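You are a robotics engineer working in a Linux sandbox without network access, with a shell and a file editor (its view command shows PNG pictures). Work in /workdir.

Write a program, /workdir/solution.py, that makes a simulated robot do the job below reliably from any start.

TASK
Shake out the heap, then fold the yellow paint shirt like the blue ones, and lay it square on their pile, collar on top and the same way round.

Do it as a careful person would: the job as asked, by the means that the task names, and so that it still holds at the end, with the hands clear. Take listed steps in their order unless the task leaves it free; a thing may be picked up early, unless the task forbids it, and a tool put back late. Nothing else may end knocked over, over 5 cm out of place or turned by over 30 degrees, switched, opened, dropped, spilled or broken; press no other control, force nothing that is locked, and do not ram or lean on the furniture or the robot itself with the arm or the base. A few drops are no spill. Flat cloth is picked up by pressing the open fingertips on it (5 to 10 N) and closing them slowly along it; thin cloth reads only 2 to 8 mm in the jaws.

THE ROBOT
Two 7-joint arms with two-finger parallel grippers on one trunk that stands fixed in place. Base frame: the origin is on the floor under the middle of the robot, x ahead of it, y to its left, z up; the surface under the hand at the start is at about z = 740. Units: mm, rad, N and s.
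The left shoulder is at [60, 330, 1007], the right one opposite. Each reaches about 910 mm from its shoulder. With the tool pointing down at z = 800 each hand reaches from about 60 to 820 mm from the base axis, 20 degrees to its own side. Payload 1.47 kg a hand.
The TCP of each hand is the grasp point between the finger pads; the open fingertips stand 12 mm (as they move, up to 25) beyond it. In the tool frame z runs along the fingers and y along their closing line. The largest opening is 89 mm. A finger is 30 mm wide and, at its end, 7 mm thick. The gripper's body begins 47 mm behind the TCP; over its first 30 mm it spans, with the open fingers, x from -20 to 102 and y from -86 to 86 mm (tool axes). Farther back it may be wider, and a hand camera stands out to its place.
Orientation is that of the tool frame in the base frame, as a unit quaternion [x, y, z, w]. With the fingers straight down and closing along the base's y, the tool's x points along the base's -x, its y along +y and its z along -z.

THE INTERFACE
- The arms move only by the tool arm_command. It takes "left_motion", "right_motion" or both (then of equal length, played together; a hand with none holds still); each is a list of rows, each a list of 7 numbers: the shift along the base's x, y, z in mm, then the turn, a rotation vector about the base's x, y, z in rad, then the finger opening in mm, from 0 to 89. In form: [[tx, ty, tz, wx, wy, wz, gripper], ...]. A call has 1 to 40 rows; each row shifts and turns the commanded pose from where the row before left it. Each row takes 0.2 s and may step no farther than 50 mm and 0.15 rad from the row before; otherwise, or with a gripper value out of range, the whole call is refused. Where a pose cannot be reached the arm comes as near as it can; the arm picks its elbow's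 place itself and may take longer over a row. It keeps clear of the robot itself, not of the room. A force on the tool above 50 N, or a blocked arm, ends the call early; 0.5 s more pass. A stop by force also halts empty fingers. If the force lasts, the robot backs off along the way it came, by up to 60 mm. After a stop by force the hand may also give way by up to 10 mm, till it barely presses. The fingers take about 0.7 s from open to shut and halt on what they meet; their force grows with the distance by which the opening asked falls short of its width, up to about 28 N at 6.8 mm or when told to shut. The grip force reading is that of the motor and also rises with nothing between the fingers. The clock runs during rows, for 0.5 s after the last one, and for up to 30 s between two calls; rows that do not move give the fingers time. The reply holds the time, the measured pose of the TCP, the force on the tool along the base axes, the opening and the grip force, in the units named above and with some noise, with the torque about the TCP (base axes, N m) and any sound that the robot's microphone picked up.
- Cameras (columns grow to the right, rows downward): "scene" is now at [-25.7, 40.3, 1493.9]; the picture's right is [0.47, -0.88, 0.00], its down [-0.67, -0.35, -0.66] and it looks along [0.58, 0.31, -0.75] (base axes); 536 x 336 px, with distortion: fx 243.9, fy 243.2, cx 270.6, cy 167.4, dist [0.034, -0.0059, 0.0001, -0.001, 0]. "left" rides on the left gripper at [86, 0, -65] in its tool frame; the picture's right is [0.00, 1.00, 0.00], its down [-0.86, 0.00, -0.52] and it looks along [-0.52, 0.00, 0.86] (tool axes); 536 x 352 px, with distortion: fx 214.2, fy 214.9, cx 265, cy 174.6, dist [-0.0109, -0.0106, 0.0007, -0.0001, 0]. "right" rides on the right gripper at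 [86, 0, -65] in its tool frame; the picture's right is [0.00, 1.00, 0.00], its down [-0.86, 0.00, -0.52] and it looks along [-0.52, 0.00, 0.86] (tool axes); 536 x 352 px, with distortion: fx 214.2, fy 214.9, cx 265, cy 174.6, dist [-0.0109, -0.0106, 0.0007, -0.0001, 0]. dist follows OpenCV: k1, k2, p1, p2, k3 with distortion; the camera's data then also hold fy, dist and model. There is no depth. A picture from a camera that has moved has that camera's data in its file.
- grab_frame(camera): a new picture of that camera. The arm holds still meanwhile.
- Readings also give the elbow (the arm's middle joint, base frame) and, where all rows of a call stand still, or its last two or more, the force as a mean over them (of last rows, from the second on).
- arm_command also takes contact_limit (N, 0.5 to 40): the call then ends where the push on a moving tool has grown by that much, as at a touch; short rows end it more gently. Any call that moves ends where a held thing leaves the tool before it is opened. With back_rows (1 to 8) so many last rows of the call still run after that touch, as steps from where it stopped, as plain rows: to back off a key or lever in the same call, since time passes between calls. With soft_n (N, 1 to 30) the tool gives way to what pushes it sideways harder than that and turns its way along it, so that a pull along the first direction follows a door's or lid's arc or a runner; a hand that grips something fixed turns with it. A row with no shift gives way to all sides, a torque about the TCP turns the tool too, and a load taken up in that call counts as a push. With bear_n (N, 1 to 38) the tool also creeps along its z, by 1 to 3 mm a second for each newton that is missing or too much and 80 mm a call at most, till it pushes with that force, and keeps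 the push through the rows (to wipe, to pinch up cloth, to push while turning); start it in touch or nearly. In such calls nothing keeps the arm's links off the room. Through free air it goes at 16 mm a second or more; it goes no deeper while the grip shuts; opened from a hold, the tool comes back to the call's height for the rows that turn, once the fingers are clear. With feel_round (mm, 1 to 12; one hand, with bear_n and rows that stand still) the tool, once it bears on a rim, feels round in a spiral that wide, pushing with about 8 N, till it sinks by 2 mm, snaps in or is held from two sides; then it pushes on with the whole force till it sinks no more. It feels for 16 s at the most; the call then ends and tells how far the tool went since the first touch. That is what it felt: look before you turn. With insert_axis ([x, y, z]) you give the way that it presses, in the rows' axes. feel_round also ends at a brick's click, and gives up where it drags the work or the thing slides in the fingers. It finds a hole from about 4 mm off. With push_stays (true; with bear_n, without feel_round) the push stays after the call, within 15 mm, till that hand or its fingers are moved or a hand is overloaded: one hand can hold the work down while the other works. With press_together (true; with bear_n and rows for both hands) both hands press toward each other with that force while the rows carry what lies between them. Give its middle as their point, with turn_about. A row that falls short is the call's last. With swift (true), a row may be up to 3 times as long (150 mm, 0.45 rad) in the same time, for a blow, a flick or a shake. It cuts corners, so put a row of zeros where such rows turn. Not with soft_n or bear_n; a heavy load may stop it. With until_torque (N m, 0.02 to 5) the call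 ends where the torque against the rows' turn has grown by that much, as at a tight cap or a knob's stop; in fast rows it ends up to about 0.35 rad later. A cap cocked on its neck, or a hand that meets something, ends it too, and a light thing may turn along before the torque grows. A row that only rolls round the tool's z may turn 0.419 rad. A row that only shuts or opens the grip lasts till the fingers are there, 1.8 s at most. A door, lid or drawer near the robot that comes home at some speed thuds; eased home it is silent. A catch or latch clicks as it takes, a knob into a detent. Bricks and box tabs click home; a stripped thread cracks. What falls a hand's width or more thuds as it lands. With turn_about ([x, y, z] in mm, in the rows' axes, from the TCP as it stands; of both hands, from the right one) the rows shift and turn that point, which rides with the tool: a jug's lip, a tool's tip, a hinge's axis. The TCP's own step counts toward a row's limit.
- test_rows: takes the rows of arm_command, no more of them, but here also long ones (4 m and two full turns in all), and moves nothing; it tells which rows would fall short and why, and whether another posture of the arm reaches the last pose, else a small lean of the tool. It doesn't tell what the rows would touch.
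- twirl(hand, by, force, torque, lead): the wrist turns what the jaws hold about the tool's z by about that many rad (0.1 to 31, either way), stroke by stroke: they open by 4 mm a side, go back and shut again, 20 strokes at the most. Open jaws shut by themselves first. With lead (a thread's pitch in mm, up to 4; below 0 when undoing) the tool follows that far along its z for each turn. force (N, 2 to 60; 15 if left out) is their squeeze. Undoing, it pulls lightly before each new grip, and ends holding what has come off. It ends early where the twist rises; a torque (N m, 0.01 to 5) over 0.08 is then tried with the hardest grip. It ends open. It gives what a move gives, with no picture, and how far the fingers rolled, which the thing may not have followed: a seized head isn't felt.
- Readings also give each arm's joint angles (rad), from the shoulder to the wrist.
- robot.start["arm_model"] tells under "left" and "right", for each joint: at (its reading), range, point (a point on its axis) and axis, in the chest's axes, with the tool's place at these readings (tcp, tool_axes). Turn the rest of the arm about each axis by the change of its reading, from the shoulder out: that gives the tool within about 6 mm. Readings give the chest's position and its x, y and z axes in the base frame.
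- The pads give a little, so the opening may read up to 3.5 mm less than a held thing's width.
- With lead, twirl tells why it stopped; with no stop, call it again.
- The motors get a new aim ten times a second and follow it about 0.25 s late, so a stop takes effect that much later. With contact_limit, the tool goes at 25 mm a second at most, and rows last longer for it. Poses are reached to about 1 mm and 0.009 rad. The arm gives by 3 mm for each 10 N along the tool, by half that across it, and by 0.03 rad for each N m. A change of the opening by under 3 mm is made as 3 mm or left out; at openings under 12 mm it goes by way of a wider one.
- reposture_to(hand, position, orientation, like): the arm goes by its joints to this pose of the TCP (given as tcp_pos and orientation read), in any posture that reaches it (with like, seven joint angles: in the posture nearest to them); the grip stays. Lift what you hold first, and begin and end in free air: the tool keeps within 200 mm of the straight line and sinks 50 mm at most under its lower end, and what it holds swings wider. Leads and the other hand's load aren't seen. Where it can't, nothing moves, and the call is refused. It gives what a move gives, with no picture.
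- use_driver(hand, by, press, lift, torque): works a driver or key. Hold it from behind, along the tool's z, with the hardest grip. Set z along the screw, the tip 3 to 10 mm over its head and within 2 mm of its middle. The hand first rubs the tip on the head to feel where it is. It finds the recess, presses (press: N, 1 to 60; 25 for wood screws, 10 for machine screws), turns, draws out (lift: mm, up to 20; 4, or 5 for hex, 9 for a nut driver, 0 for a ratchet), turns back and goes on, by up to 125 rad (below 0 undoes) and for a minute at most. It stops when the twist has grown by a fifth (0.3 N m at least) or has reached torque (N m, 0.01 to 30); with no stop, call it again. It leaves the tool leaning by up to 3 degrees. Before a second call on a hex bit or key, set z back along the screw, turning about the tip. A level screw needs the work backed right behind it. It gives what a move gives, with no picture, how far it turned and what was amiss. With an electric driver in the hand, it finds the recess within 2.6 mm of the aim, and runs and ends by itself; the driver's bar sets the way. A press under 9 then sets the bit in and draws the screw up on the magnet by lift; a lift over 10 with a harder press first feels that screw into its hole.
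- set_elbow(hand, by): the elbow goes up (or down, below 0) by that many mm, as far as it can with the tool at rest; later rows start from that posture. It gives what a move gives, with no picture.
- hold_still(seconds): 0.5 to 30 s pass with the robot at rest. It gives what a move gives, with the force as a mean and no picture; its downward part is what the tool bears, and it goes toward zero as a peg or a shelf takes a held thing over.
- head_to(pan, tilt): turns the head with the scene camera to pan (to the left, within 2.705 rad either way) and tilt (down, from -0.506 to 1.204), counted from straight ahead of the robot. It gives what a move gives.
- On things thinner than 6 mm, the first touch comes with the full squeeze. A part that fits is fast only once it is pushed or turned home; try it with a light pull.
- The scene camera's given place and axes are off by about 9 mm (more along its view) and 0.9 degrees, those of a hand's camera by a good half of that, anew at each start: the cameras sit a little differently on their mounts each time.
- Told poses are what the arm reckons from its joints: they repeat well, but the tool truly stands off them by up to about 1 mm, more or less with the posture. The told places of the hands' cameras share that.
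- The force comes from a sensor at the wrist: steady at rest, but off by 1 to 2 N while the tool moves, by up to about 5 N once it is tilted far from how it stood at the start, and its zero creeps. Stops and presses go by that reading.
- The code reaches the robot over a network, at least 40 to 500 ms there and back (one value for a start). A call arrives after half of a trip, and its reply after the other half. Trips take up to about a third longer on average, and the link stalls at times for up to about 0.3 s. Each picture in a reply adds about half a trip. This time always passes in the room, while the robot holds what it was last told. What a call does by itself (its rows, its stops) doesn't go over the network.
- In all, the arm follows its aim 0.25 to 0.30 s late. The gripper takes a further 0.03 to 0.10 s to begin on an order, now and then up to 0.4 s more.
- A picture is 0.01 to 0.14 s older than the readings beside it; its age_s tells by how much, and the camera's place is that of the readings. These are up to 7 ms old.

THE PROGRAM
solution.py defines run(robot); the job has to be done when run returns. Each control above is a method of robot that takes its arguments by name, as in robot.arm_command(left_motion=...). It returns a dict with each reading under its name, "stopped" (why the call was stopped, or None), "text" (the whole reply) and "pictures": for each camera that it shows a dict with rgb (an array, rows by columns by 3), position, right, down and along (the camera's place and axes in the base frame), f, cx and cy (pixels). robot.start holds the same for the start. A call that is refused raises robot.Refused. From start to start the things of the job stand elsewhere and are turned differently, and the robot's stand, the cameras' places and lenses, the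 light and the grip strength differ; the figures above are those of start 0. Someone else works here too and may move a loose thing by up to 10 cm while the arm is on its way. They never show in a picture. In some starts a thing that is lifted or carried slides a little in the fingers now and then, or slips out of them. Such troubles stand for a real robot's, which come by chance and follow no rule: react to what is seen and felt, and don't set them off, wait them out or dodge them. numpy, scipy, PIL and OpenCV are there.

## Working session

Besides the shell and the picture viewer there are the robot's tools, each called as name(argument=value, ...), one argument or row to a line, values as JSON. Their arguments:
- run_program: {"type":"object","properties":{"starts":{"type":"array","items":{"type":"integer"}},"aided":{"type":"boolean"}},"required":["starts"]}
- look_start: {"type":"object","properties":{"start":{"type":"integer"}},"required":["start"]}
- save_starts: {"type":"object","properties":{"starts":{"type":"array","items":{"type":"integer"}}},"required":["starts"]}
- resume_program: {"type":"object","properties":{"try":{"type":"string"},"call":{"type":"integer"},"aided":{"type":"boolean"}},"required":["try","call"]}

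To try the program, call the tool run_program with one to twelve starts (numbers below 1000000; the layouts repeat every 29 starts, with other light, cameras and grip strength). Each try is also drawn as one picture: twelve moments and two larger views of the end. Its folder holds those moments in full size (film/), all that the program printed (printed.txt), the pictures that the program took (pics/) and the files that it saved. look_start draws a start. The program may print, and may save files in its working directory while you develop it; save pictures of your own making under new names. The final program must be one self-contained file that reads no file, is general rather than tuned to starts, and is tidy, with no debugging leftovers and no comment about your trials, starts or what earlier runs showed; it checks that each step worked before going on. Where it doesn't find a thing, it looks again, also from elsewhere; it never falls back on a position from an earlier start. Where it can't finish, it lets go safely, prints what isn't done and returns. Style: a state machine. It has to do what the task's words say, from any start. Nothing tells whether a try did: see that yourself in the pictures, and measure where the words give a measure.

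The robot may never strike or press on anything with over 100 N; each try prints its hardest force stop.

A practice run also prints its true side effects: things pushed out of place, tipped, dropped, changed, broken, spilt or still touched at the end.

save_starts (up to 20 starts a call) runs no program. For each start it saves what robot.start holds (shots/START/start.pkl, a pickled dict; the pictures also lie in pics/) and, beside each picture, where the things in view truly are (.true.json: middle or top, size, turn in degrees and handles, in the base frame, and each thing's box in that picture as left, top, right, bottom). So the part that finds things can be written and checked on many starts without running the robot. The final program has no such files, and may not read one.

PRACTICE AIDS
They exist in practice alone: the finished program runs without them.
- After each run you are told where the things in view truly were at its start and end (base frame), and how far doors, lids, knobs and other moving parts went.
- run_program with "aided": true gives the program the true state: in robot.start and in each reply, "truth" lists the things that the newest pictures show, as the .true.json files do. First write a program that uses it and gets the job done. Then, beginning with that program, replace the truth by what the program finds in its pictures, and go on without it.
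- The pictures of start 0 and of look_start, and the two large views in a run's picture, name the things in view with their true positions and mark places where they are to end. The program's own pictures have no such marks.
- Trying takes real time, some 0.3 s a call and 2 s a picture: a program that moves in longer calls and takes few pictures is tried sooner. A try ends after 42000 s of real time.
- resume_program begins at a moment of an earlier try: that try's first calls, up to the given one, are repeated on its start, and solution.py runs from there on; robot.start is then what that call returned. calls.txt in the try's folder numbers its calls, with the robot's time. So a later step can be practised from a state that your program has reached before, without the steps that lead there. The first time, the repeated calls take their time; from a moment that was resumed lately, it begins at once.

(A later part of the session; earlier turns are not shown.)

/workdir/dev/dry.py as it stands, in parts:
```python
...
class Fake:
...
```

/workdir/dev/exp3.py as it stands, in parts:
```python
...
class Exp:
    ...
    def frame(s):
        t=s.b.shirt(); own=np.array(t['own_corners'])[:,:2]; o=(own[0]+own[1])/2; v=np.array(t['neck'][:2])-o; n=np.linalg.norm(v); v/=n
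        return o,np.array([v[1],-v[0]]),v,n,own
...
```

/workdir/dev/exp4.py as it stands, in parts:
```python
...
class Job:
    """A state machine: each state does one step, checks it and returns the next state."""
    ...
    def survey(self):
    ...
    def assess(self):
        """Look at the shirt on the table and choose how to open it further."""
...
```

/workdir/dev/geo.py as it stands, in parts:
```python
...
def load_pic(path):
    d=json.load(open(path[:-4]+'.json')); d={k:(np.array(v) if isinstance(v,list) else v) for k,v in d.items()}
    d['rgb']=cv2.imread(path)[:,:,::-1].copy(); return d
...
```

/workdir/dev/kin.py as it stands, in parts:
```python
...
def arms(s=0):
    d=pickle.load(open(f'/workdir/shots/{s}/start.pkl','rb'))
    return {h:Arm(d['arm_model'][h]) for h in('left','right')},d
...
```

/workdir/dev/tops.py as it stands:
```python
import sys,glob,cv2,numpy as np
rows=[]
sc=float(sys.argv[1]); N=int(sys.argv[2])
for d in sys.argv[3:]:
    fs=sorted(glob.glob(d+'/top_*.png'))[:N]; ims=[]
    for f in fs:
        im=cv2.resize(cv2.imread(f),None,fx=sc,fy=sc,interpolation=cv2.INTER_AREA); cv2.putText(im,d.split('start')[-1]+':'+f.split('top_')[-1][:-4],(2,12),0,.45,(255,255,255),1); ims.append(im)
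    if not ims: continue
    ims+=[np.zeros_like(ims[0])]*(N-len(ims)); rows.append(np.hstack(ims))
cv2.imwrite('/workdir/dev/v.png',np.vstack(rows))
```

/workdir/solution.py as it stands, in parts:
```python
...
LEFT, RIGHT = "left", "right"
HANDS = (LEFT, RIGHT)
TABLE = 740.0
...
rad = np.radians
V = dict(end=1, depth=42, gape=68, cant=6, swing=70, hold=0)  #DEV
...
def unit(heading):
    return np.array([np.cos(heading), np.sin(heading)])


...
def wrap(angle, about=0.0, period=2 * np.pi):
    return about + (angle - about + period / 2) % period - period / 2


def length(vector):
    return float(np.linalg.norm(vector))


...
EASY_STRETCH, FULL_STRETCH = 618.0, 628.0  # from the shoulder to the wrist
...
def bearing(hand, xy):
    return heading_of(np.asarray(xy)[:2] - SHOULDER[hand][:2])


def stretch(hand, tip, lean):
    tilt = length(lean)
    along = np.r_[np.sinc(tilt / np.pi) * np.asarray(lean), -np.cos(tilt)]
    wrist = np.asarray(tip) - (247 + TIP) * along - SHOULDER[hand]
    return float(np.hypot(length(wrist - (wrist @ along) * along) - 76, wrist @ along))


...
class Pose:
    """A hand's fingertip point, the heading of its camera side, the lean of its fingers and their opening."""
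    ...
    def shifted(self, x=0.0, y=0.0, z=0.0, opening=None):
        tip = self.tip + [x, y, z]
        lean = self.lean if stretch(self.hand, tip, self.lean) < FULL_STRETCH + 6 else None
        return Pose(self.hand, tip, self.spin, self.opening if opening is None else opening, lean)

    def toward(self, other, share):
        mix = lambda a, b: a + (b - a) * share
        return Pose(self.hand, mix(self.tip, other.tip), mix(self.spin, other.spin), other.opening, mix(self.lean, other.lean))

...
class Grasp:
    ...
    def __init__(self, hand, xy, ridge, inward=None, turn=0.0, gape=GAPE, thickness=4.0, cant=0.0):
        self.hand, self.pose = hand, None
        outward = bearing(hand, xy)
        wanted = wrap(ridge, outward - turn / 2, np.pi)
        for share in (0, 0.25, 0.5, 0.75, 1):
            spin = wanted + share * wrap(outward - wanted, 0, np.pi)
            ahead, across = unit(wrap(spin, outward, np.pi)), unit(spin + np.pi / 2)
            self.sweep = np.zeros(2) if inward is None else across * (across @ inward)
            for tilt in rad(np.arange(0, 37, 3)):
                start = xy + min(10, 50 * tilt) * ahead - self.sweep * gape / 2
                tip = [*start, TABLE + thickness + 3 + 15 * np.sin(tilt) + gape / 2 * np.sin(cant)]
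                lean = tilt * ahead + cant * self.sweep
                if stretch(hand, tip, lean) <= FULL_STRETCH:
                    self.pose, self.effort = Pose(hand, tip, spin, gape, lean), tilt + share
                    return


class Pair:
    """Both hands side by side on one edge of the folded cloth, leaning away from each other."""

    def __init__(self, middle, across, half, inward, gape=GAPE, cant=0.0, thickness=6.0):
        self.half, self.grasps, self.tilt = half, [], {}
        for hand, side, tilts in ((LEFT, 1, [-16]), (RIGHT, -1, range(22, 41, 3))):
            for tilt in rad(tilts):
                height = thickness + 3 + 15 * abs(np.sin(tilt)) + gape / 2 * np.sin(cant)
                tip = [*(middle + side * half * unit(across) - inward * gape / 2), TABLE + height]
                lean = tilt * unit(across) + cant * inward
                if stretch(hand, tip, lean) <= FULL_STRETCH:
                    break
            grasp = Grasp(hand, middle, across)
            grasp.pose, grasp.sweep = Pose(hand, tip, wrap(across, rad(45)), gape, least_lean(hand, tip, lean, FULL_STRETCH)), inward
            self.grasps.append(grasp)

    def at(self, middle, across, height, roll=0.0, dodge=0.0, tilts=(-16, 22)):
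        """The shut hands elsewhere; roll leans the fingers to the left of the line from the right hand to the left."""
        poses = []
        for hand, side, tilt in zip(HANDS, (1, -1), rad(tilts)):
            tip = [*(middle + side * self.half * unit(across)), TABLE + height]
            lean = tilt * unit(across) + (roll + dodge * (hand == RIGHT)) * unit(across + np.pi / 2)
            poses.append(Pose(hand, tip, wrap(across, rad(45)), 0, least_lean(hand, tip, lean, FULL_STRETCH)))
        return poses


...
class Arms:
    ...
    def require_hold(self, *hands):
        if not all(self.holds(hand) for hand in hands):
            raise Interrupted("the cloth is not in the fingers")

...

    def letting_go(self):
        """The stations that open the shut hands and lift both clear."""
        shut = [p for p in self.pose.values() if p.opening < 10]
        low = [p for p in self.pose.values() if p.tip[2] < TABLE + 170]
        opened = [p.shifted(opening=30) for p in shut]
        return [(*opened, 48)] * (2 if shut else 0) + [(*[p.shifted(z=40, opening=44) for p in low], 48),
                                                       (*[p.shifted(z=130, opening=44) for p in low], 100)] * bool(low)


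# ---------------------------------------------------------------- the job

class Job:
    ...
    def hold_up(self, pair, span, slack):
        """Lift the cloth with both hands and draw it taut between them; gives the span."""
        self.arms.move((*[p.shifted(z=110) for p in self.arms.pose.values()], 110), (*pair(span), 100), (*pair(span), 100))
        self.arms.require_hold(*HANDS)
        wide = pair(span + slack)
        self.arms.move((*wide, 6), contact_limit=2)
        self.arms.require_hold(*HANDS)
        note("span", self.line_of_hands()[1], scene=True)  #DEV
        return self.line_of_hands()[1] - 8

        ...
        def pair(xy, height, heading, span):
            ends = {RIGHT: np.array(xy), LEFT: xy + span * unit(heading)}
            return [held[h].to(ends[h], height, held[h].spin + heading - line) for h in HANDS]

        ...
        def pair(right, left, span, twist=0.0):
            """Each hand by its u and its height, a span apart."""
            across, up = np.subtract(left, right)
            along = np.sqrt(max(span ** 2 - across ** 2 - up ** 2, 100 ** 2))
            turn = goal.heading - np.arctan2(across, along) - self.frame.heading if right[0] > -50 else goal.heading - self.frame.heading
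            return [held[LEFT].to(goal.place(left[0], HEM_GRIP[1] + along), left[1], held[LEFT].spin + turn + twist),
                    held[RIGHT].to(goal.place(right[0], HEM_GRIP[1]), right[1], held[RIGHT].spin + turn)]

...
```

```bash
cd /workdir && python3 - <<'E'
s=open('solution.py').read()
old=s[s.index("    def letting_go(self):"):s.index("# ---------------------------------------------------------------- the job")]
new='''    def letting_go(self):
        """The stations that open the shut hands and lift both clear."""
        shut = [p for p in self.pose.values() if p.opening < 10]
        low = [p for p in self.pose.values() if p.tip[2] < TABLE + 170]
        opened = [p.shifted(opening=30) for p in shut]
        lifted = [p.shifted(z=40, opening=44) for p in low]
        clear = [p.shifted(y=-70 * (p.hand == RIGHT), z=130, opening=44) for p in low]
        return [(*opened, 48)] * (2 if shut else 0) + [(*lifted, 48), (*clear, 100)] * bool(low)


'''
s=s.replace(old,new)
open('solution.py','w').write(s)
E
cat > dev/variants.py <<'E'
T={0:dict(end=1,depth=42,cant=6),1:dict(end=2,depth=42,cant=6),3:dict(end=3),4:dict(end=4,depth=40,cant=5),
   6:dict(end=1,depth=48,cant=4,gape=76),7:dict(end=3,cant=3),9:dict(end=1,depth=36,cant=8,gape=64),11:dict(end=2,depth=48,cant=8,gape=80),
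   13:dict(end=3,cant=6),14:dict(end=4,depth=46,cant=8,gape=76),17:dict(end=4,depth=34,cant=3,gape=60),24:dict(end=2,depth=36,cant=4,gape=64)}
def choose(s,V,robot):
    if s in T: V.update(T[s])
E
cd dev && python3 synth.py 2,3 0 9 14 24 2>&1 | cut -c1-200; cd ..; python3 dev/dry.py 007 0 7 14 24 6 9 2>&1 | cut -c1-220 | grep -v "bad 0" | head -30;  python3 dev/dry.py 007 0 7 14 24 6 9 2>&1 | cut -c1-60 | awk '{print $1,$2,$6}' | tr '\n' ';'
```

```text
V2 0 clock 45 gap 23(fold_in_half:0/21:L24R22) {'left': [-0.2, 2.2], 'right': [-2.1, 1.9]} [array([458., 201., 811.]), array([311., 201., 810.])] bad 0
V2 9 clock 44 gap 23(fold_in_half:6/21:L24R22) {'left': [-0.1, 2.2], 'right': [-2.0, 1.7]} [array([558.,  -5., 841.]), array([411.,  -5., 840.])] bad 0
V2 14 clock 45 gap 23(fold_in_half:6/21:L24R22) {'left': [-0.4, 2.2], 'right': [-2.1, 1.8]} [array([459., 111., 841.]), array([311., 111., 840.])] bad 0
V2 24 clock 45 gap 23(fold_in_half:0/21:L24R22) {'left': [-0.1, 2.5], 'right': [-2.2, 2.0]} [array([458., 165., 811.]), array([311., 165., 810.])] bad 0
V3 0 clock 34 gap 22(stack:4/22:L24R22) {'left': [-0.2, 2.2], 'right': [-2.1, 1.9]} [array([ 495.,  198., 1033.]), array([ 429.,   67., 1032.])] bad 0
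V3 9 clock 34 gap 23(stack:4/22:L24R22) {'left': [-0.1, 2.2], 'right': [-2.0, 1.7]} [array([ 607.,  136., 1033.]), array([ 540.,    5., 1032.])] bad 0
V3 14 clock 34 gap 21(stack:4/22:L24R22) {'left': [-0.4, 2.2], 'right': [-2.1, 1.8]} [array([ 512.,  292., 1033.]), array([ 455.,  158., 1032.])] bad 0
V3 24 clock 34 gap 20(stack:4/22:L24R22) {'left': [-0.1, 2.5], 'right': [-2.2, 2.0]} [array([ 456.,   95., 1033.]), array([ 406.,  -41., 1034.])] bad 0
9:4 lay_by_side clock 20 gap 118(hold_up:1/7:L25R22) {'left': [-2.1, 1.4], 'right': [-1.0, -0.4]}  bad 8
       pinch right BASKET row5/7
       pinch right BASKET row5/9
9:5 fold_far_side clock 11 gap 104(fold_far_side:10/11:L24R22) {'left': [-0.1, 1.4], 'right': [-1.1, -0.4]}  bad 8
       pinch right BASKET row6/7
       pinch right BASKET row6/9
0 first 295(shake_out:1/13:L17R28);0:2 lay_by_ends 133(pinch:4/7:L30R28);0:3 lay_by_side 2(hold_up:2/9:L22R43);0:4 lay_by_ends 126(look:1/11:L22R22);0:5 lay_by_side 143(hold_up:2/7:L24R22);0:6 lay_by_side 130(hold_up:2/7:L24R22);0:7 lay_by_ends 156(look:1/10:L24R22);0:8 shake_out 236(look:2/10:L29R28);0:9 shake_out 295(shake_out:1/13:L17R28);7 first 305(look:0/10:L12R21);7:2 lay_by_ends 176(pinch:4/7:L30R28);7:3 lay_by_side 2(hold_up:2/9:L22R23);7:4 lay_by_side -1(hold_up:2/9:L22R23);7:5 lay_by_side -1(hold_up:2/9:L22R23);7:6 lay_by_side -4(hold_up:2/9:L22R23);7:7 lay_by_side -17(pinch:5/8:L27R33);14 first 303(look:0/10:L30R22);14:2 lay_by_ends 128(pinch:4/7:L29R28);14:3 lay_by_ends 158(hold_up:0/7:L30R28);14:4 lay_by_ends 160(look:2/10:L29R28);14:5 lay_by_ends 153(hold_up:0/7:L30R28);14:6 lay_by_ends 153(hold_up:0/7:L30R28);14:7 lay_by_ends 150(hold_up:0/7:L30R28);24 first 234(shake_out:1/15:L22R22);24:2 lay_by_ends 163(hold_up:0/6:L31R28);24:3 lay_by_side 68(hold_up:2/8:L22R17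);24:4 lay_by_side 66(hold_up:2/8:L22R17);24:5 lay_by_side 63(hold_up:1/8:L22R17);24:6 lay_by_side 66(hold_up:1/8:L22R17);24:7 lay_by_side 70(hold_up:2/8:L22R17);6 first 255(shake_out:1/13:L17R28);6:2 lay_by_ends 125(hold_up:0/6:L31R28);6:3 lay_by_ends 210(pinch:3/6:L31R28);6:4 lay_by_ends 214(pinch:3/6:L31R28);6:5 lay_by_side -11(hold_up:3/9:L22R43);6:6 lay_by_ends 122(look:1/11:L22R22);6:7 lay_by_ends 239(hold_up:0/6:L30R28);9 first 230(look:0/10:L12R15);9:2 lay_by_ends 194(pinch:4/7:L30R28);9:3 lay_by_side -4(pinch:5/9:L22R43);9:4 lay_by_side 118(hold_up:1/7:L25R22);pinch right ;pinch right ;9:5 fold_far_side 104(fold_far_side:10/11:L24R2;pinch right ;pinch right ;9:6 lay_by_ends 104(look:0/11:L24R22);9:7 shake_out 240(look:2/10:L29R28);9:8 shake_out 218(shake_out:1/14:L25R22);
```

```bash
cd /workdir && cat > dev/one.py <<'E'
from dry import *
run,st,k=sys.argv[1],int(sys.argv[2]),int(sys.argv[3])
pics=[load_pic(f) for f in sorted(glob.glob(f'/workdir/runs/{run}_start{st}/pics/*left.png'))[1:]]
F=Fake(st%29,pics[:1]); J=S.Job(F); J.survey(); F.pics=[pics[k-1]]
nxt=J.assess(); print(nxt.__name__,'heading',np.degrees(J.frame.heading).round())
mv=J.arms.move
def move(*st,**o):
    for *ps,step in st[-1:]: print('  ',[(p.hand[0],p.tip.round().tolist(),round(np.degrees(p.spin)),np.degrees(p.lean).round().tolist()) for p in ps])
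    F.gap=1e9; mv(*st,**o); print('      gap %.0f %s'%(F.gap,F.where),[a.tolist() for a in F.at])
J.arms.move=move; nxt()
E
cd dev; python3 one.py 007 7 3; python3 one.py 007 0 3; python3 one.py 007 9 3;  python3 one.py 007 7 7; python3 tops.py 0.5 8 ../runs/007_start7 ../runs/007_start14 ../runs/007_start24 ../runs/007_start6 ../runs/007_start3
```

```text
lay_by_side heading 169.0
   [('l', [266.0, 246.0, 747.0], -11, [0.0, 0.0]), ('r', [538.0, 281.0, 754.0], 185, [27.0, 2.0])]
      gap 32 move:5/9:L22R43 [[287.0, 278.0, 927.0], [504.0, 215.0, 898.0]]
   [('l', [270.0, 266.0, 747.0], -11, [0.0, -0.0]), ('r', [536.0, 301.0, 754.0], 185, [14.0, 19.0])]
      gap 42 move:5/11:L27R33 [[268.0, 255.0, 771.0], [527.0, 289.0, 775.0]]
   [('l', [663.0, 515.0, 1260.0], -109, [31.0, 9.0]), ('r', [574.0, 260.0, 1170.0], 87, [30.0, 35.0])]
      gap 2 move:2/9:L22R23 [[378.0, 336.0, 997.0], [539.0, 280.0, 973.0]]
   [('l', [665.0, 585.0, 1260.0], -106, [33.0, 14.0]), ('r', [574.0, 260.0, 1170.0], 91, [30.0, 35.0])]
      gap 127 move:0/12:L22R22 [[651.0, 517.0, 1283.0], [563.0, 247.0, 1190.0]]
   [('l', [375.0, 600.0, 763.0], -97, [0.0, 0.0]), ('r', [337.0, 268.0, 758.0], 100, [0.0, 0.0])]
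      gap 127 move:27/28:L22R22 [[375.0, 600.0, 787.0], [337.0, 268.0, 782.0]]
lay_by_side heading 172.0
   [('l', [308.0, 189.0, 747.0], -8, [0.0, 0.0]), ('r', [582.0, 257.0, 754.0], 187, [27.0, 3.0])]
      gap 17 move:5/9:L22R43 [[328.0, 224.0, 927.0], [543.0, 195.0, 898.0]]
   [('l', [311.0, 210.0, 747.0], -8, [-0.0, -0.0]), ('r', [580.0, 277.0, 754.0], 187, [17.0, 20.0])]
      gap 22 move:4/11:L28R32 [[308.0, 193.0, 771.0], [571.0, 259.0, 775.0]]
   [('l', [689.0, 471.0, 1260.0], -109, [33.0, 7.0]), ('r', [600.0, 216.0, 1170.0], 85, [30.0, 30.0])]
      gap 2 move:2/9:L22R43 [[415.0, 284.0, 997.0], [578.0, 251.0, 973.0]]
   [('l', [692.0, 541.0, 1260.0], -106, [34.0, 11.0]), ('r', [600.0, 216.0, 1170.0], 89, [30.0, 30.0])]
      gap 117 move:0/12:L22R22 [[676.0, 474.0, 1283.0], [589.0, 204.0, 1191.0]]
   [('l', [375.0, 557.0, 763.0], -97, [0.0, 0.0]), ('r', [337.0, 225.0, 758.0], 98, [0.0, 0.0])]
      gap 126 move:27/28:L22R22 [[375.0, 557.0, 787.0], [337.0, 225.0, 782.0]]
lay_by_side heading 172.0
   [('l', [407.0, 129.0, 747.0], -8, [0.0, 0.0]), ('r', [686.0, 182.0, 755.0], 184, [33.0, 2.0])]
      gap -4 move:5/9:L22R43 [[427.0, 166.0, 927.0], [629.0, 131.0, 898.0]]
   [('l', [410.0, 150.0, 747.0], -8, [-0.0, -0.0]), ('r', [684.0, 203.0, 755.0], 184, [24.0, 21.0])]
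      gap -1 move:5/11:L27R32 [[408.0, 139.0, 771.0], [672.0, 190.0, 775.0]]
   [('l', [747.0, 427.0, 1260.0], -109, [42.0, 6.0]), ('r', [659.0, 172.0, 1170.0], 83, [35.0, 30.0])]
      gap -3 move:2/8:L22R43 [[517.0, 242.0, 1016.0], [665.0, 183.0, 987.0]]
   [('l', [750.0, 498.0, 1260.0], -106, [43.0, 10.0]), ('r', [659.0, 172.0, 1170.0], 87, [35.0, 30.0])]
      gap 117 move:0/12:L22R22 [[732.0, 431.0, 1281.0], [645.0, 161.0, 1190.0]]
   [('l', [475.0, 512.0, 763.0], -97, [0.0, 0.0]), ('r', [437.0, 180.0, 758.0], 96, [0.0, 0.0])]
      gap 125 move:27/28:L22R22 [[475.0, 512.0, 787.0], [437.0, 180.0, 782.0]]
lay_by_side heading 165.0
   [('l', [268.0, 241.0, 747.0], -15, [0.0, 0.0]), ('r', [514.0, 263.0, 756.0], 165, [35.0, -9.0])]
      gap -16 move:5/8:L27R33 [[268.0, 241.0, 871.0], [500.0, 267.0, 875.0]]
   [('l', [273.0, 262.0, 747.0], -15, [0.0, -0.0]), ('r', [519.0, 284.0, 756.0], 165, [11.0, 14.0])]
      gap -15 move:4/13:L27R39 [[269.0, 245.0, 771.0], [501.0, 270.0, 775.0]]
   [('l', [663.0, 515.0, 1260.0], -109, [31.0, 9.0]), ('r', [574.0, 260.0, 1170.0], 71, [30.0, 35.0])]
      gap -7 move:2/9:L22R23 [[381.0, 333.0, 997.0], [528.0, 269.0, 975.0]]
   [('l', [665.0, 585.0, 1260.0], -106, [33.0, 14.0]), ('r', [574.0, 260.0, 1170.0], 74, [30.0, 35.0])]
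      gap 124 move:0/12:L22R22 [[651.0, 517.0, 1283.0], [563.0, 247.0, 1190.0]]
   [('l', [375.0, 600.0, 763.0], -97, [0.0, 0.0]), ('r', [337.0, 268.0, 758.0], 83, [0.0, 0.0])]
      gap 122 move:27/28:L22R22 [[375.0, 600.0, 787.0], [337.0, 268.0, 782.0]]
```

View /workdir/dev/v.png

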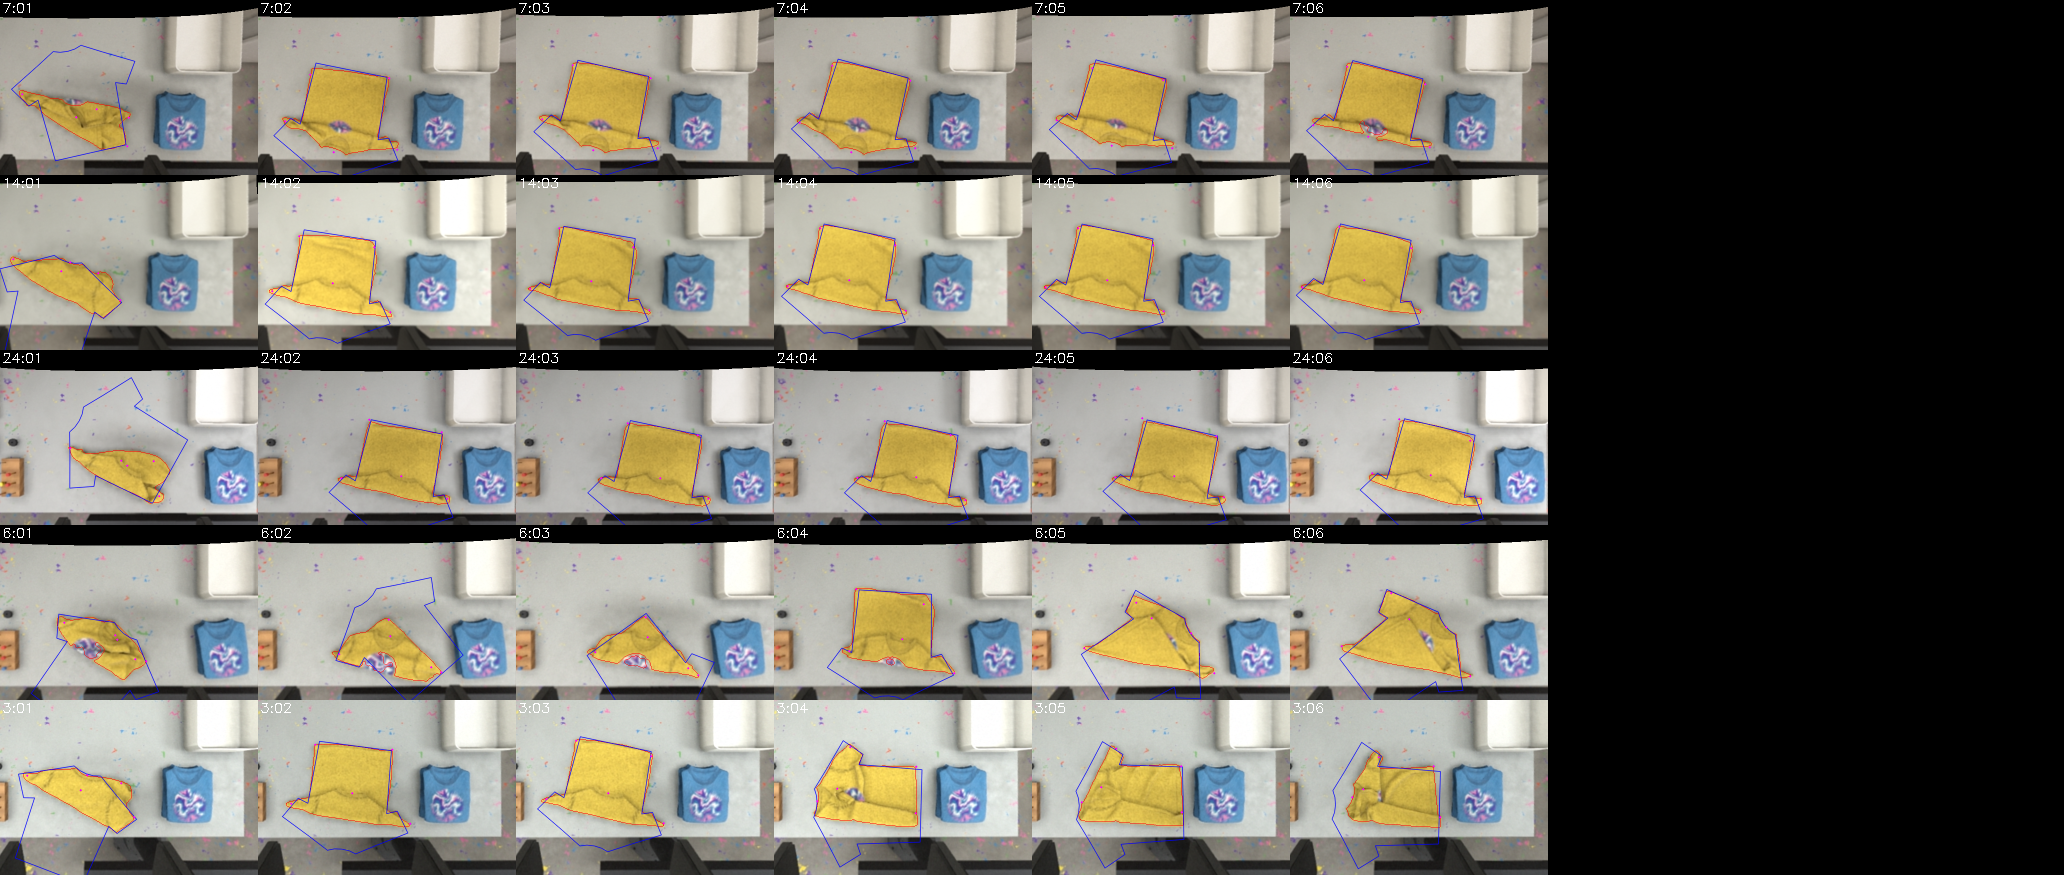

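```bash
cd /workdir && python3 - <<'E'
s=open('solution.py').read()
old=s[s.index("        self.hand, self.pose = hand, None\n"):s.index("class Pair:")]
new='''        self.hand, self.pose, least = hand, None, np.inf
        outward = bearing(hand, xy)
        wanted = wrap(ridge, outward - turn / 2, np.pi)
        for share in (0, 0.25, 0.5, 0.75, 1):
            spin = wanted + share * wrap(outward - wanted, 0, np.pi)
            ahead, across = unit(wrap(spin, outward, np.pi)), unit(spin + np.pi / 2)
            sweep = np.zeros(2) if inward is None else across * (across @ inward)
            for tilt in rad(np.arange(0, 37, 3)):
                start = xy + min(10, 50 * tilt) * ahead - sweep * gape / 2
                tip = np.array([*start, TABLE + thickness + 3 + 15 * np.sin(tilt) + gape / 2 * np.sin(cant)])
                lean, effort = tilt * ahead + cant * sweep, tilt + 0.4 * abs(spin - wanted)
                if effort < least and max(stretch(hand, tip + [*shift, -3], lean) for shift in (0 * sweep, sweep * gape / 2)) <= FULL_STRETCH + 4:
                    self.pose, self.sweep, least = Pose(hand, tip, spin, gape, lean), sweep, effort


'''
s=s.replace(old,new)
old=s[s.index("        self.arms.move((*[p.shifted(z=110) for p in self.arms.pose.values()], 110), (*pair(span), 100), (*pair(span), 100))"):s.index("        self.arms.require_hold(*HANDS)\n        wide")]
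new='''        lifted, high = [self.arms.pose[hand].shifted(z=110) for hand in HANDS], pair(span)
        stations = [(*lifted, 110)]
        for share in (0.25, 0.5, 0.75):
            left, right = (a.toward(b, share) for a, b in zip(lifted, high))
            apart = left.tip - right.tip
            stations.append((left.shifted(*apart * (min(span, 300) / min(length(apart), span, 300) - 1)), right, 110))
        self.arms.move(*stations, (*high, 110), (*high, 110))
'''
s=s.replace(old,new)
open('solution.py','w').write(s)
E
cd dev; python3 one.py 007 7 3; python3 one.py 007 9 3;  python3 one.py 007 7 7 | head -8; cd ..;  python3 dev/dry.py 007 0 1 4 7 14 24 6 9 17 2>&1 | cut -c1-60 | awk '{print $1,$2,$6}' | tr '\n' ';'
```

```text
lay_by_side heading 169.0
   [('l', [266.0, 246.0, 747.0], -11, [0.0, 0.0]), ('r', [542.0, 288.0, 753.0], 201, [22.0, 9.0])]
      gap 47 move:6/10:L22R23 [[284.0, 274.0, 920.0], [513.0, 227.0, 895.0]]
   [('l', [270.0, 266.0, 747.0], -11, [0.0, -0.0]), ('r', [536.0, 304.0, 753.0], 201, [22.0, 9.0])]
      gap 44 move:7/9:L22R22 [[270.0, 266.0, 771.0], [527.0, 301.0, 775.0]]
   [('l', [663.0, 515.0, 1260.0], -109, [31.0, 9.0]), ('r', [574.0, 260.0, 1170.0], 103, [30.0, 35.0])]
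      gap 46 move:0/12:L22R22 [[270.0, 266.0, 826.0], [528.0, 298.0, 830.0]]
   [('l', [665.0, 585.0, 1260.0], -106, [33.0, 14.0]), ('r', [574.0, 260.0, 1170.0], 107, [30.0, 35.0])]
      gap 138 move:0/12:L22R22 [[651.0, 517.0, 1283.0], [562.0, 247.0, 1190.0]]
   [('l', [375.0, 600.0, 763.0], -97, [0.0, 0.0]), ('r', [337.0, 268.0, 758.0], 116, [0.0, 0.0])]
      gap 136 move:21/28:L22R22 [[244.0, 597.0, 863.0], [288.0, 269.0, 810.0]]
lay_by_side heading 172.0
   [('l', [407.0, 129.0, 747.0], -8, [0.0, 0.0]), ('r', [689.0, 187.0, 755.0], 196, [32.0, 9.0])]
      gap 8 move:5/9:L22R43 [[427.0, 166.0, 927.0], [633.0, 132.0, 898.0]]
   [('l', [410.0, 150.0, 747.0], -8, [-0.0, -0.0]), ('r', [684.0, 205.0, 755.0], 196, [32.0, 9.0])]
      gap 21 move:6/9:L27R32 [[409.0, 143.0, 771.0], [673.0, 195.0, 775.0]]
   [('l', [747.0, 427.0, 1260.0], -109, [42.0, 6.0]), ('r', [659.0, 172.0, 1170.0], 95, [35.0, 30.0])]
      gap 16 move:0/11:L43R33 [[410.0, 150.0, 881.0], [672.0, 201.0, 885.0]]
   [('l', [750.0, 498.0, 1260.0], -106, [43.0, 10.0]), ('r', [659.0, 172.0, 1170.0], 99, [35.0, 30.0])]
      gap 124 move:0/12:L22R22 [[732.0, 431.0, 1281.0], [645.0, 161.0, 1190.0]]
   [('l', [475.0, 511.0, 763.0], -97, [0.0, 0.0]), ('r', [437.0, 180.0, 758.0], 108, [0.0, 0.0])]
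      gap 131 move:21/28:L22R22 [[344.0, 508.0, 863.0], [388.0, 181.0, 810.0]]
lay_by_side heading 165.0
   [('l', [268.0, 241.0, 747.0], -15, [0.0, 0.0]), ('r', [526.0, 273.0, 752.0], 200, [17.0, 6.0])]
      gap 38 move:7/9:L22R22 [[268.0, 241.0, 793.0], [519.0, 271.0, 796.0]]
   [('l', [273.0, 262.0, 747.0], -15, [0.0, -0.0]), ('r', [520.0, 290.0, 752.0], 200, [17.0, 6.0])]
      gap 27 move:7/9:L22R22 [[273.0, 262.0, 771.0], [513.0, 287.0, 774.0]]
   [('l', [663.0, 515.0, 1260.0], -109, [31.0, 9.0]), ('r', [574.0, 260.0, 1170.0], 105, [30.0, 35.0])]
      gap 31 move:0/11:L22R22 [[274.0, 262.0, 881.0], [515.0, 283.0, 884.0]]
   [('l', [665.0, 585.0, 1260.0], -106, [33.0, 14.0]), ('r', [574.0, 260.0, 1170.0], 109, [30.0, 35.0])]
0 first 295(shake_out:1/13:L17R28);0:2 lay_by_ends 133(pinch:4/7:L30R28);0:3 lay_by_side 29(pinch:6/10:L22R43);0:4 lay_by_ends 138(look:1/11:L22R22);0:5 lay_by_side 143(hold_up:3/7:L24R22);0:6 lay_by_side 129(hold_up:1/6:L24R22);0:7 lay_by_ends 156(look:1/10:L24R22);0:8 shake_out 236(look:2/10:L29R28);0:9 shake_out 295(shake_out:1/13:L17R28);1 first 307(look:0/10:L30R22);1:2 lay_by_ends 98(hold_up:0/6:L29R28);1:3 lay_by_side 37(pinch:5/9:L22R43);1:4 lay_by_side 127(look:0/11:L22R22);1:5 lay_by_side 139(hold_up:1/6:L25R22);1:6 lay_by_ends 156(look:0/10:L24R22);1:7 shake_out 204(look:2/11:L29R28);1:8 shake_out 105(pinch:5/8:L27R22);4 first 274(shake_out:1/13:L17R28);4:2 lay_by_ends 202(hold_up:0/6:L31R28);4:3 lay_by_ends 206(hold_up:3/7:L17R22);4:4 lay_by_side 37(pinch:4/8:L22R22);4:5 lay_by_side 122(look:1/11:L22R22);4:6 lay_by_side 134(hold_up:2/6:L24R22);pinch right ;pinch right ;4:7 lay_by_ends 156(look:1/10:L24R22);4:8 shake_out 249(look:2/11:L30R28);4:9 shake_out 75(pinch:4/7:L27R22);7 first 305(look:0/10:L12R21);7:2 lay_by_ends 176(pinch:4/7:L30R28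);7:3 lay_by_side 44(pinch:7/9:L22R22);7:4 lay_by_side 40(pinch:7/9:L22R22);7:5 lay_by_side 28(hold_up:0/11:L27R33);7:6 lay_by_side 34(hold_up:0/11:L22R22);7:7 lay_by_side 27(pinch:7/9:L22R22);14 first 303(look:0/10:L30R22);14:2 lay_by_ends 128(pinch:4/7:L29R28);14:3 lay_by_ends 158(hold_up:0/6:L30R28);14:4 lay_by_ends 160(look:2/10:L29R28);14:5 lay_by_ends 153(hold_up:0/6:L30R28);14:6 lay_by_ends 153(hold_up:0/6:L30R28);14:7 lay_by_side 53(pinch:7/11:L22R19);24 first 234(shake_out:1/15:L22R22);24:2 lay_by_ends 163(hold_up:0/6:L31R28);24:3 lay_by_side 74(pinch:9/10:L22R14);24:4 lay_by_side 60(pinch:8/10:L22R15);24:5 lay_by_side 69(pinch:9/10:L22R14);24:6 lay_by_side 70(pinch:9/10:L22R14);24:7 lay_by_side 65(pinch:9/10:L22R14);6 first 255(shake_out:1/13:L17R28);6:2 lay_by_ends 125(hold_up:0/6:L31R28);6:3 lay_by_ends 210(pinch:3/6:L31R28);6:4 lay_by_ends 214(pinch:3/6:L31R28);6:5 lay_by_side 31(pinch:8/9:L28R31);6:6 lay_by_ends 122(look:1/11:L22R22);6:7 lay_by_ends 239(hold_up:0/6:L30R28);9 first 230(look:0/10:L12R15);9:2 lay_by_ends 194(pinch:4/7:L30R28);9:3 lay_by_side 8(pinch:5/9:L22R43);9:4 lay_by_side 113(pinch:5/7:L25R22);9:5 fold_far_side 109(fold_far_side:9/10:L24R22;pinch right ;pinch right ;9:6 lay_by_ends 109(look:0/11:L24R22);9:7 shake_out 240(look:2/10:L29R28);9:8 shake_out 218(shake_out:1/14:L25R22);17 first 256(look:0/10:L12R15);17:2 lay_by_ends 183(pinch:4/7:L30R28);17:3 lay_by_side 41(pinch:6/10:L22R43);17:4 lay_by_side 130(pinch:5/7:L25R22);17:5 lay_by_side 155(hold_up:4/6:L25R22);17:6 lay_by_ends 155(look:2/10:L31R28);17:7 shake_out 191(look:2/10:L29R28);17:8 shake_out 44(shake_out:0/15:L27R13);
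```

```bash
cd /workdir && cp solution.py dev/exp5.py
```

```text
(no output)
```

run_program(
  starts=[0,1,3,4,6,7,9,11,13,14,17,24],
  aided=true,
)

```text
start 0: the program ran to its end; ended at 178 s after 64 calls; force stops 0; side effects: none; picture: runs/008_start0/film.png
truly, at the start (base frame, mm): yellow paint shirt middle [528.0, 429.0, 772.0], its own corners (two of the hem, then the upper outer ends) [[449.0, 425.0, 741.0], [521.0, 433.0, 741.0], [577.0, 331.0, 741.0], [473.0, 506.0, 741.0]], the middle of its top edge [612.0, 407.0, 745.0], 20% lying open; folded paint shirt middle [397.0, 31.0, 771.0], turned -97.0 degrees; folded paint shirt middle [407.0, 28.0, 750.0], turned -99.0 degrees; shirt basket middle [741.0, 3.0, 782.0], turned -178.0 degrees
truly, at the end (base frame, mm): yellow paint shirt middle [378.0, 84.0, 789.0], its own corners (two of the hem, then the upper outer ends) [[368.0, 159.0, 761.0], [472.0, 145.0, 766.0], [419.0, 14.0, 786.0], [370.0, 127.0, 799.0]], the middle of its top edge [486.0, 40.0, 783.0], 31% lying open; folded paint shirt middle [397.0, 31.0, 771.0], turned -97.0 degrees; folded paint shirt middle [407.0, 28.0, 750.0], turned -99.0 degrees
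survey shake_out lay_by_ends lay_by_side lay_by_ends lay_by_side fold_far_side fold_in_half turn_parcel stack hanging laid check

start 1: the program ran to its end; ended at 165 s after 56 calls; force stops 0; side effects: none; picture: runs/008_start1/film.png
truly, at the start (base frame, mm): yellow paint shirt middle [472.0, 361.0, 772.0], its own corners (two of the hem, then the upper outer ends) [[551.0, 366.0, 741.0], [479.0, 357.0, 741.0], [422.0, 459.0, 741.0], [527.0, 284.0, 741.0]], the middle of its top edge [388.0, 383.0, 745.0], 20% lying open; folded paint shirt middle [361.0, 66.0, 771.0], turned -78.0 degrees; thick pin middle [364.0, 785.0, 774.0], turned 90.0 degrees; thick pin middle [325.0, 786.0, 774.0], turned 90.0 degrees; thin pin middle [286.0, 785.0, 774.0], turned 90.0 degrees; folded paint shirt middle [371.0, 78.0, 750.0], turned -80.0 degrees; thin pin middle [365.0, 826.0, 774.0], turned 90.0 degrees; thin pin middle [405.0, 826.0, 774.0], turned 90.0 degrees; thick pin middle [285.0, 826.0, 774.0], turned 90.0 degrees; pin block middle [345.0, 805.0, 753.0], turned -90.0 degrees; guide peg middle [324.0, 825.0, 765.0], turned 90.0 degrees; clamp knob middle [485.0, 805.0, 749.0], turned 90.0 degrees
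truly, at the end (base frame, mm): yellow paint shirt middle [342.0, 39.0, 801.0], its own corners (two of the hem, then the upper outer ends) [[440.0, 137.0, 803.0], [394.0, 58.0, 826.0], [345.0, 37.0, 833.0], [324.0, 17.0, 795.0]], the middle of its top edge [368.0, -25.0, 822.0], 26% lying open; folded paint shirt middle [361.0, 66.0, 771.0], turned -78.0 degrees; folded paint shirt middle [371.0, 78.0, 750.0], turned -80.0 degrees; shirt basket middle [690.0, -41.0, 782.0], turned 178.0 degrees
survey shake_out lay_by_ends lay_by_side lay_by_side fold_far_side fold_in_half turn_parcel stack hanging laid check

start 3: the program ran to its end; ended at 159 s after 59 calls; force stops 0; side effects: none; picture: runs/008_start3/film.png
truly, at the start (base frame, mm): yellow paint shirt middle [572.0, 361.0, 772.0], its own corners (two of the hem, then the upper outer ends) [[651.0, 366.0, 741.0], [579.0, 357.0, 741.0], [522.0, 459.0, 741.0], [627.0, 284.0, 741.0]], the middle of its top edge [488.0, 383.0, 745.0], 20% lying open; folded paint shirt middle [474.0, 57.0, 771.0], turned -91.0 degrees; thin pin middle [386.0, 785.0, 774.0], turned 90.0 degrees; folded paint shirt middle [484.0, 59.0, 750.0], turned -94.0 degrees; thick pin middle [425.0, 786.0, 774.0], turned 90.0 degrees; thick pin middle [464.0, 785.0, 774.0], turned 90.0 degrees; thick pin middle [385.0, 826.0, 774.0], turned 90.0 degrees; thin pin middle [465.0, 826.0, 774.0], turned 90.0 degrees; guide peg middle [424.0, 825.0, 765.0], turned 90.0 degrees; pin block middle [445.0, 805.0, 753.0], turned -90.0 degrees; thin pin middle [505.0, 826.0, 774.0], turned 90.0 degrees; clamp knob middle [585.0, 805.0, 749.0], turned 90.0 degrees
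truly, at the end (base frame, mm): yellow paint shirt middle [463.0, 64.0, 797.0], its own corners (two of the hem, then the upper outer ends) [[527.0, 144.0, 783.0], [544.0, 13.0, 789.0], [495.0, 68.0, 801.0], [466.0, 35.0, 805.0]], the middle of its top edge [577.0, 67.0, 783.0], 28% lying open; folded paint shirt middle [474.0, 57.0, 771.0], turned -91.0 degrees; folded paint shirt middle [484.0, 59.0, 750.0], turned -94.0 degrees
survey shake_out lay_by_ends lay_by_side lay_by_ends lay_by_side fold_far_side fold_in_half stack hanging laid check

start 4: the program ran to its end; ended at 136 s after 51 calls; force stops 0; side effects: paint shirt is still touched; picture: runs/008_start4/film.png
truly, at the start (base frame, mm): yellow paint shirt middle [472.0, 411.0, 772.0], its own corners (two of the hem, then the upper outer ends) [[551.0, 416.0, 741.0], [479.0, 407.0, 741.0], [422.0, 509.0, 741.0], [527.0, 334.0, 741.0]], the middle of its top edge [388.0, 433.0, 745.0], 20% lying open; folded paint shirt middle [370.0, 17.0, 771.0], turned -92.0 degrees; shirt basket middle [690.0, -5.0, 782.0], turned -180.0 degrees; folded paint shirt middle [380.0, 18.0, 750.0], turned -95.0 degrees; thick pin middle [364.0, 835.0, 774.0], turned 90.0 degrees; thin pin middle [286.0, 835.0, 774.0], turned 90.0 degrees; thick pin middle [325.0, 836.0, 774.0], turned 90.0 degrees
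truly, at the end (base frame, mm): yellow paint shirt middle [307.0, 89.0, 775.0], its own corners (two of the hem, then the upper outer ends) [[468.0, 41.0, 790.0], [446.0, -20.0, 796.0], [278.0, 116.0, 777.0], [263.0, 150.0, 769.0]], the middle of its top edge [222.0, 216.0, 742.0], 38% lying open; folded paint shirt middle [370.0, 17.0, 771.0], turned -92.0 degrees; folded paint shirt middle [380.0, 18.0, 750.0], turned -95.0 degrees
survey shake_out lay_by_ends lay_by_side lay_by_side fold_far_side fold_in_half stack hanging laid check

start 6: the program ran to its end; ended at 118 s after 44 calls; force stops 0; side effects: none; picture: runs/008_start6/film.png
truly, at the start (base frame, mm): yellow paint shirt middle [472.0, 311.0, 772.0], its own corners (two of the hem, then the upper outer ends) [[551.0, 315.0, 741.0], [479.0, 307.0, 741.0], [423.0, 409.0, 741.0], [527.0, 234.0, 741.0]], the middle of its top edge [388.0, 333.0, 745.0], 20% lying open; folded paint shirt middle [351.0, -77.0, 771.0], turned -84.0 degrees; folded paint shirt middle [362.0, -68.0, 750.0], turned -86.0 degrees; shirt basket middle [690.0, -105.0, 782.0], turned 180.0 degrees; thick pin middle [364.0, 735.0, 774.0], turned 90.0 degrees; thin pin middle [286.0, 735.0, 774.0], turned 90.0 degrees; thick pin middle [325.0, 736.0, 774.0], turned 90.0 degrees; thin pin middle [365.0, 776.0, 774.0], turned 90.0 degrees
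truly, at the end (base frame, mm): yellow paint shirt middle [367.0, 396.0, 750.0], its own corners (two of the hem, then the upper outer ends) [[260.0, 138.0, 754.0], [375.0, 287.0, 742.0], [371.0, 526.0, 764.0], [510.0, 314.0, 741.0]], the middle of its top edge [426.0, 555.0, 742.0], 48% lying open; folded paint shirt middle [351.0, -77.0, 771.0], turned -84.0 degrees; folded paint shirt middle [362.0, -68.0, 750.0], turned -86.0 degrees; shirt basket middle [690.0, -105.0, 782.0], turned 180.0 degrees
Not done: the shirt could not be spread flat.
survey shake_out lay_by_ends lay_by_side recover lay_by_side lay_by_side lay_by_ends

start 7: the program ran to its end; ended at 143 s after 51 calls; force stops 0; side effects: none; picture: runs/008_start7/film.png
truly, at the start (base frame, mm): yellow paint shirt middle [478.0, 429.0, 772.0], its own corners (two of the hem, then the upper outer ends) [[399.0, 425.0, 741.0], [471.0, 433.0, 741.0], [527.0, 331.0, 741.0], [423.0, 506.0, 741.0]], the middle of its top edge [562.0, 407.0, 745.0], 20% lying open; folded paint shirt middle [361.0, 88.0, 771.0], turned -92.0 degrees; folded paint shirt middle [371.0, 89.0, 750.0], turned -95.0 degrees; shirt basket middle [695.0, 27.0, 782.0], turned 179.0 degrees
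truly, at the end (base frame, mm): yellow paint shirt middle [364.0, 88.0, 796.0], its own corners (two of the hem, then the upper outer ends) [[471.0, 166.0, 783.0], [447.0, 8.0, 789.0], [428.0, 89.0, 793.0], [376.0, 98.0, 792.0]], the middle of its top edge [476.0, 96.0, 782.0], 29% lying open; folded paint shirt middle [361.0, 88.0, 771.0], turned -92.0 degrees; folded paint shirt middle [372.0, 89.0, 750.0], turned -95.0 degrees
survey shake_out lay_by_ends lay_by_side lay_by_side fold_far_side fold_in_half stack hanging laid check

start 9: the program ran to its end; ended at 140 s after 53 calls; force stops 0; side effects: none; picture: runs/008_start9/film.png
truly, at the start (base frame, mm): yellow paint shirt middle [622.0, 361.0, 772.0], its own corners (two of the hem, then the upper outer ends) [[701.0, 365.0, 741.0], [629.0, 357.0, 741.0], [573.0, 459.0, 741.0], [677.0, 284.0, 741.0]], the middle of its top edge [538.0, 383.0, 745.0], 20% lying open; folded paint shirt middle [513.0, -38.0, 771.0], turned -98.0 degrees; folded paint shirt middle [523.0, -41.0, 750.0], turned -101.0 degrees
truly, at the end (base frame, mm): yellow paint shirt middle [532.0, 242.0, 755.0], its own corners (two of the hem, then the upper outer ends) [[481.0, 244.0, 766.0], [506.0, 309.0, 775.0], [487.0, 240.0, 747.0], [527.0, 199.0, 761.0]], the middle of its top edge [413.0, 254.0, 743.0], 27% lying open; folded paint shirt middle [513.0, -38.0, 771.0], turned -98.0 degrees; folded paint shirt middle [523.0, -41.0, 750.0], turned -101.0 degrees
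Not done: the shirt could not be spread flat.
survey shake_out lay_by_ends lay_by_side lay_by_side fold_far_side fold_in_half turn_parcel stack recover

start 11: the program ran to its end; ended at 169 s after 64 calls; force stops 0; side effects: none; picture: runs/008_start11/film.png
truly, at the start (base frame, mm): yellow paint shirt middle [578.0, 379.0, 772.0], its own corners (two of the hem, then the upper outer ends) [[499.0, 375.0, 741.0], [571.0, 383.0, 741.0], [627.0, 281.0, 741.0], [523.0, 456.0, 741.0]], the middle of its top edge [662.0, 357.0, 745.0], 20% lying open; folded paint shirt middle [449.0, 5.0, 771.0], turned -84.0 degrees; folded paint shirt middle [461.0, 14.0, 750.0], turned -87.0 degrees
truly, at the end (base frame, mm): yellow paint shirt middle [437.0, 13.0, 799.0], its own corners (two of the hem, then the upper outer ends) [[554.0, 85.0, 803.0], [522.0, -27.0, 788.0], [471.0, 38.0, 803.0], [437.0, -9.0, 790.0]], the middle of its top edge [521.0, 40.0, 787.0], 27% lying open; folded paint shirt middle [449.0, 5.0, 771.0], turned -84.0 degrees; folded paint shirt middle [461.0, 14.0, 750.0], turned -87.0 degrees
survey shake_out lay_by_ends lay_by_side lay_by_ends lay_by_side fold_far_side fold_in_half turn_parcel stack hanging laid check

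start 13: the program ran to its end; ended at 140 s after 51 calls; force stops 0; side effects: none; picture: runs/008_start13/film.png
truly, at the start (base frame, mm): yellow paint shirt middle [522.0, 411.0, 772.0], its own corners (two of the hem, then the upper outer ends) [[601.0, 416.0, 741.0], [529.0, 407.0, 741.0], [472.0, 509.0, 741.0], [577.0, 334.0, 741.0]], the middle of its top edge [438.0, 433.0, 745.0], 20% lying open; folded paint shirt middle [418.0, 31.0, 771.0], turned -99.0 degrees; folded paint shirt middle [428.0, 27.0, 750.0], turned -101.0 degrees; shirt basket middle [740.0, -5.0, 782.0], turned -180.0 degrees
truly, at the end (base frame, mm): yellow paint shirt middle [404.0, 37.0, 796.0], its own corners (two of the hem, then the upper outer ends) [[527.0, 78.0, 788.0], [464.0, -13.0, 795.0], [461.0, 53.0, 804.0], [410.0, -7.0, 790.0]], the middle of its top edge [519.0, 27.0, 783.0], 27% lying open; folded paint shirt middle [418.0, 31.0, 771.0], turned -99.0 degrees; folded paint shirt middle [428.0, 27.0, 750.0], turned -101.0 degrees
survey shake_out lay_by_ends lay_by_side lay_by_side fold_far_side fold_in_half stack hanging laid check

start 14: the program ran to its end; ended at 130 s after 51 calls; force stops 0; side effects: none; picture: runs/008_start14/film.png
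truly, at the start (base frame, mm): yellow paint shirt middle [522.0, 411.0, 772.0], its own corners (two of the hem, then the upper outer ends) [[601.0, 415.0, 741.0], [529.0, 407.0, 741.0], [473.0, 509.0, 741.0], [577.0, 334.0, 741.0]], the middle of its top edge [438.0, 433.0, 745.0], 20% lying open; folded paint shirt middle [425.0, 120.0, 771.0], turned -92.0 degrees; folded paint shirt middle [435.0, 121.0, 750.0], turned -95.0 degrees; thin pin middle [336.0, 835.0, 774.0], turned 90.0 degrees; thick pin middle [375.0, 836.0, 774.0], turned 90.0 degrees; thick pin middle [414.0, 835.0, 774.0], turned 90.0 degrees; thin pin middle [415.0, 876.0, 774.0], turned 90.0 degrees; thin pin middle [455.0, 876.0, 774.0], turned 90.0 degrees; thick pin middle [335.0, 876.0, 774.0], turned 90.0 degrees
truly, at the end (base frame, mm): yellow paint shirt middle [381.0, 127.0, 801.0], its own corners (two of the hem, then the upper outer ends) [[497.0, 154.0, 794.0], [491.0, 108.0, 798.0], [364.0, 157.0, 807.0], [353.0, 155.0, 797.0]], the middle of its top edge [430.0, 79.0, 819.0], 25% lying open; folded paint shirt middle [425.0, 120.0, 771.0], turned -92.0 degrees; folded paint shirt middle [435.0, 121.0, 750.0], turned -95.0 degrees
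survey shake_out lay_by_ends lay_by_side lay_by_side fold_far_side fold_in_half stack hanging laid check

start 17: the program ran to its end; ended at 154 s after 59 calls; force stops 0; side effects: none; picture: runs/008_start17/film.png
truly, at the start (base frame, mm): yellow paint shirt middle [478.0, 429.0, 772.0], its own corners (two of the hem, then the upper outer ends) [[399.0, 425.0, 741.0], [471.0, 433.0, 741.0], [527.0, 331.0, 741.0], [423.0, 506.0, 741.0]], the middle of its top edge [562.0, 407.0, 745.0], 20% lying open; folded paint shirt middle [360.0, 92.0, 771.0], turned -81.0 degrees; folded paint shirt middle [371.0, 103.0, 750.0], turned -84.0 degrees; shirt basket middle [686.0, 6.0, 782.0], turned -180.0 degrees
truly, at the end (base frame, mm): yellow paint shirt middle [306.0, 141.0, 780.0], its own corners (two of the hem, then the upper outer ends) [[469.0, 161.0, 801.0], [465.0, 56.0, 788.0], [229.0, 182.0, 775.0], [249.0, 189.0, 768.0]], the middle of its top edge [214.0, 275.0, 746.0], 41% lying open; folded paint shirt middle [360.0, 92.0, 771.0], turned -81.0 degrees; folded paint shirt middle [371.0, 103.0, 750.0], turned -84.0 degrees
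survey shake_out lay_by_ends lay_by_side lay_by_side fold_far_side recover fold_far_side recover fold_far_side fold_in_half stack hanging laid check

start 24: the program ran to its end; ended at 124 s after 40 calls; force stops 0; side effects: none; picture: runs/008_start24/film.png
truly, at the start (base frame, mm): yellow paint shirt middle [478.0, 329.0, 772.0], its own corners (two of the hem, then the upper outer ends) [[399.0, 325.0, 741.0], [471.0, 333.0, 741.0], [527.0, 231.0, 741.0], [423.0, 406.0, 741.0]], the middle of its top edge [562.0, 307.0, 745.0], 20% lying open; folded paint shirt middle [355.0, -112.0, 771.0], turned -88.0 degrees; folded paint shirt middle [365.0, -107.0, 750.0], turned -91.0 degrees; shirt basket middle [698.0, -69.0, 782.0], turned 179.0 degrees
truly, at the end (base frame, mm): yellow paint shirt middle [396.0, 369.0, 749.0], its own corners (two of the hem, then the upper outer ends) [[353.0, 165.0, 745.0], [420.0, 155.0, 745.0], [550.0, 424.0, 747.0], [405.0, 508.0, 756.0]], the middle of its top edge [407.0, 541.0, 742.0], 59% lying open; folded paint shirt middle [355.0, -112.0, 771.0], turned -88.0 degrees; folded paint shirt middle [365.0, -107.0, 750.0], turned -91.0 degrees; shirt basket middle [698.0, -69.0, 782.0], turned 179.0 degrees
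Not done: the shirt could not be spread flat.
survey shake_out lay_by_ends lay_by_ends lay_by_ends lay_by_side
```

```bash
cd /workdir && python3 dev/tops.py 0.40 10 runs/008_start{0,9,1,11,3,7,13}
```

```text
(no output)
```

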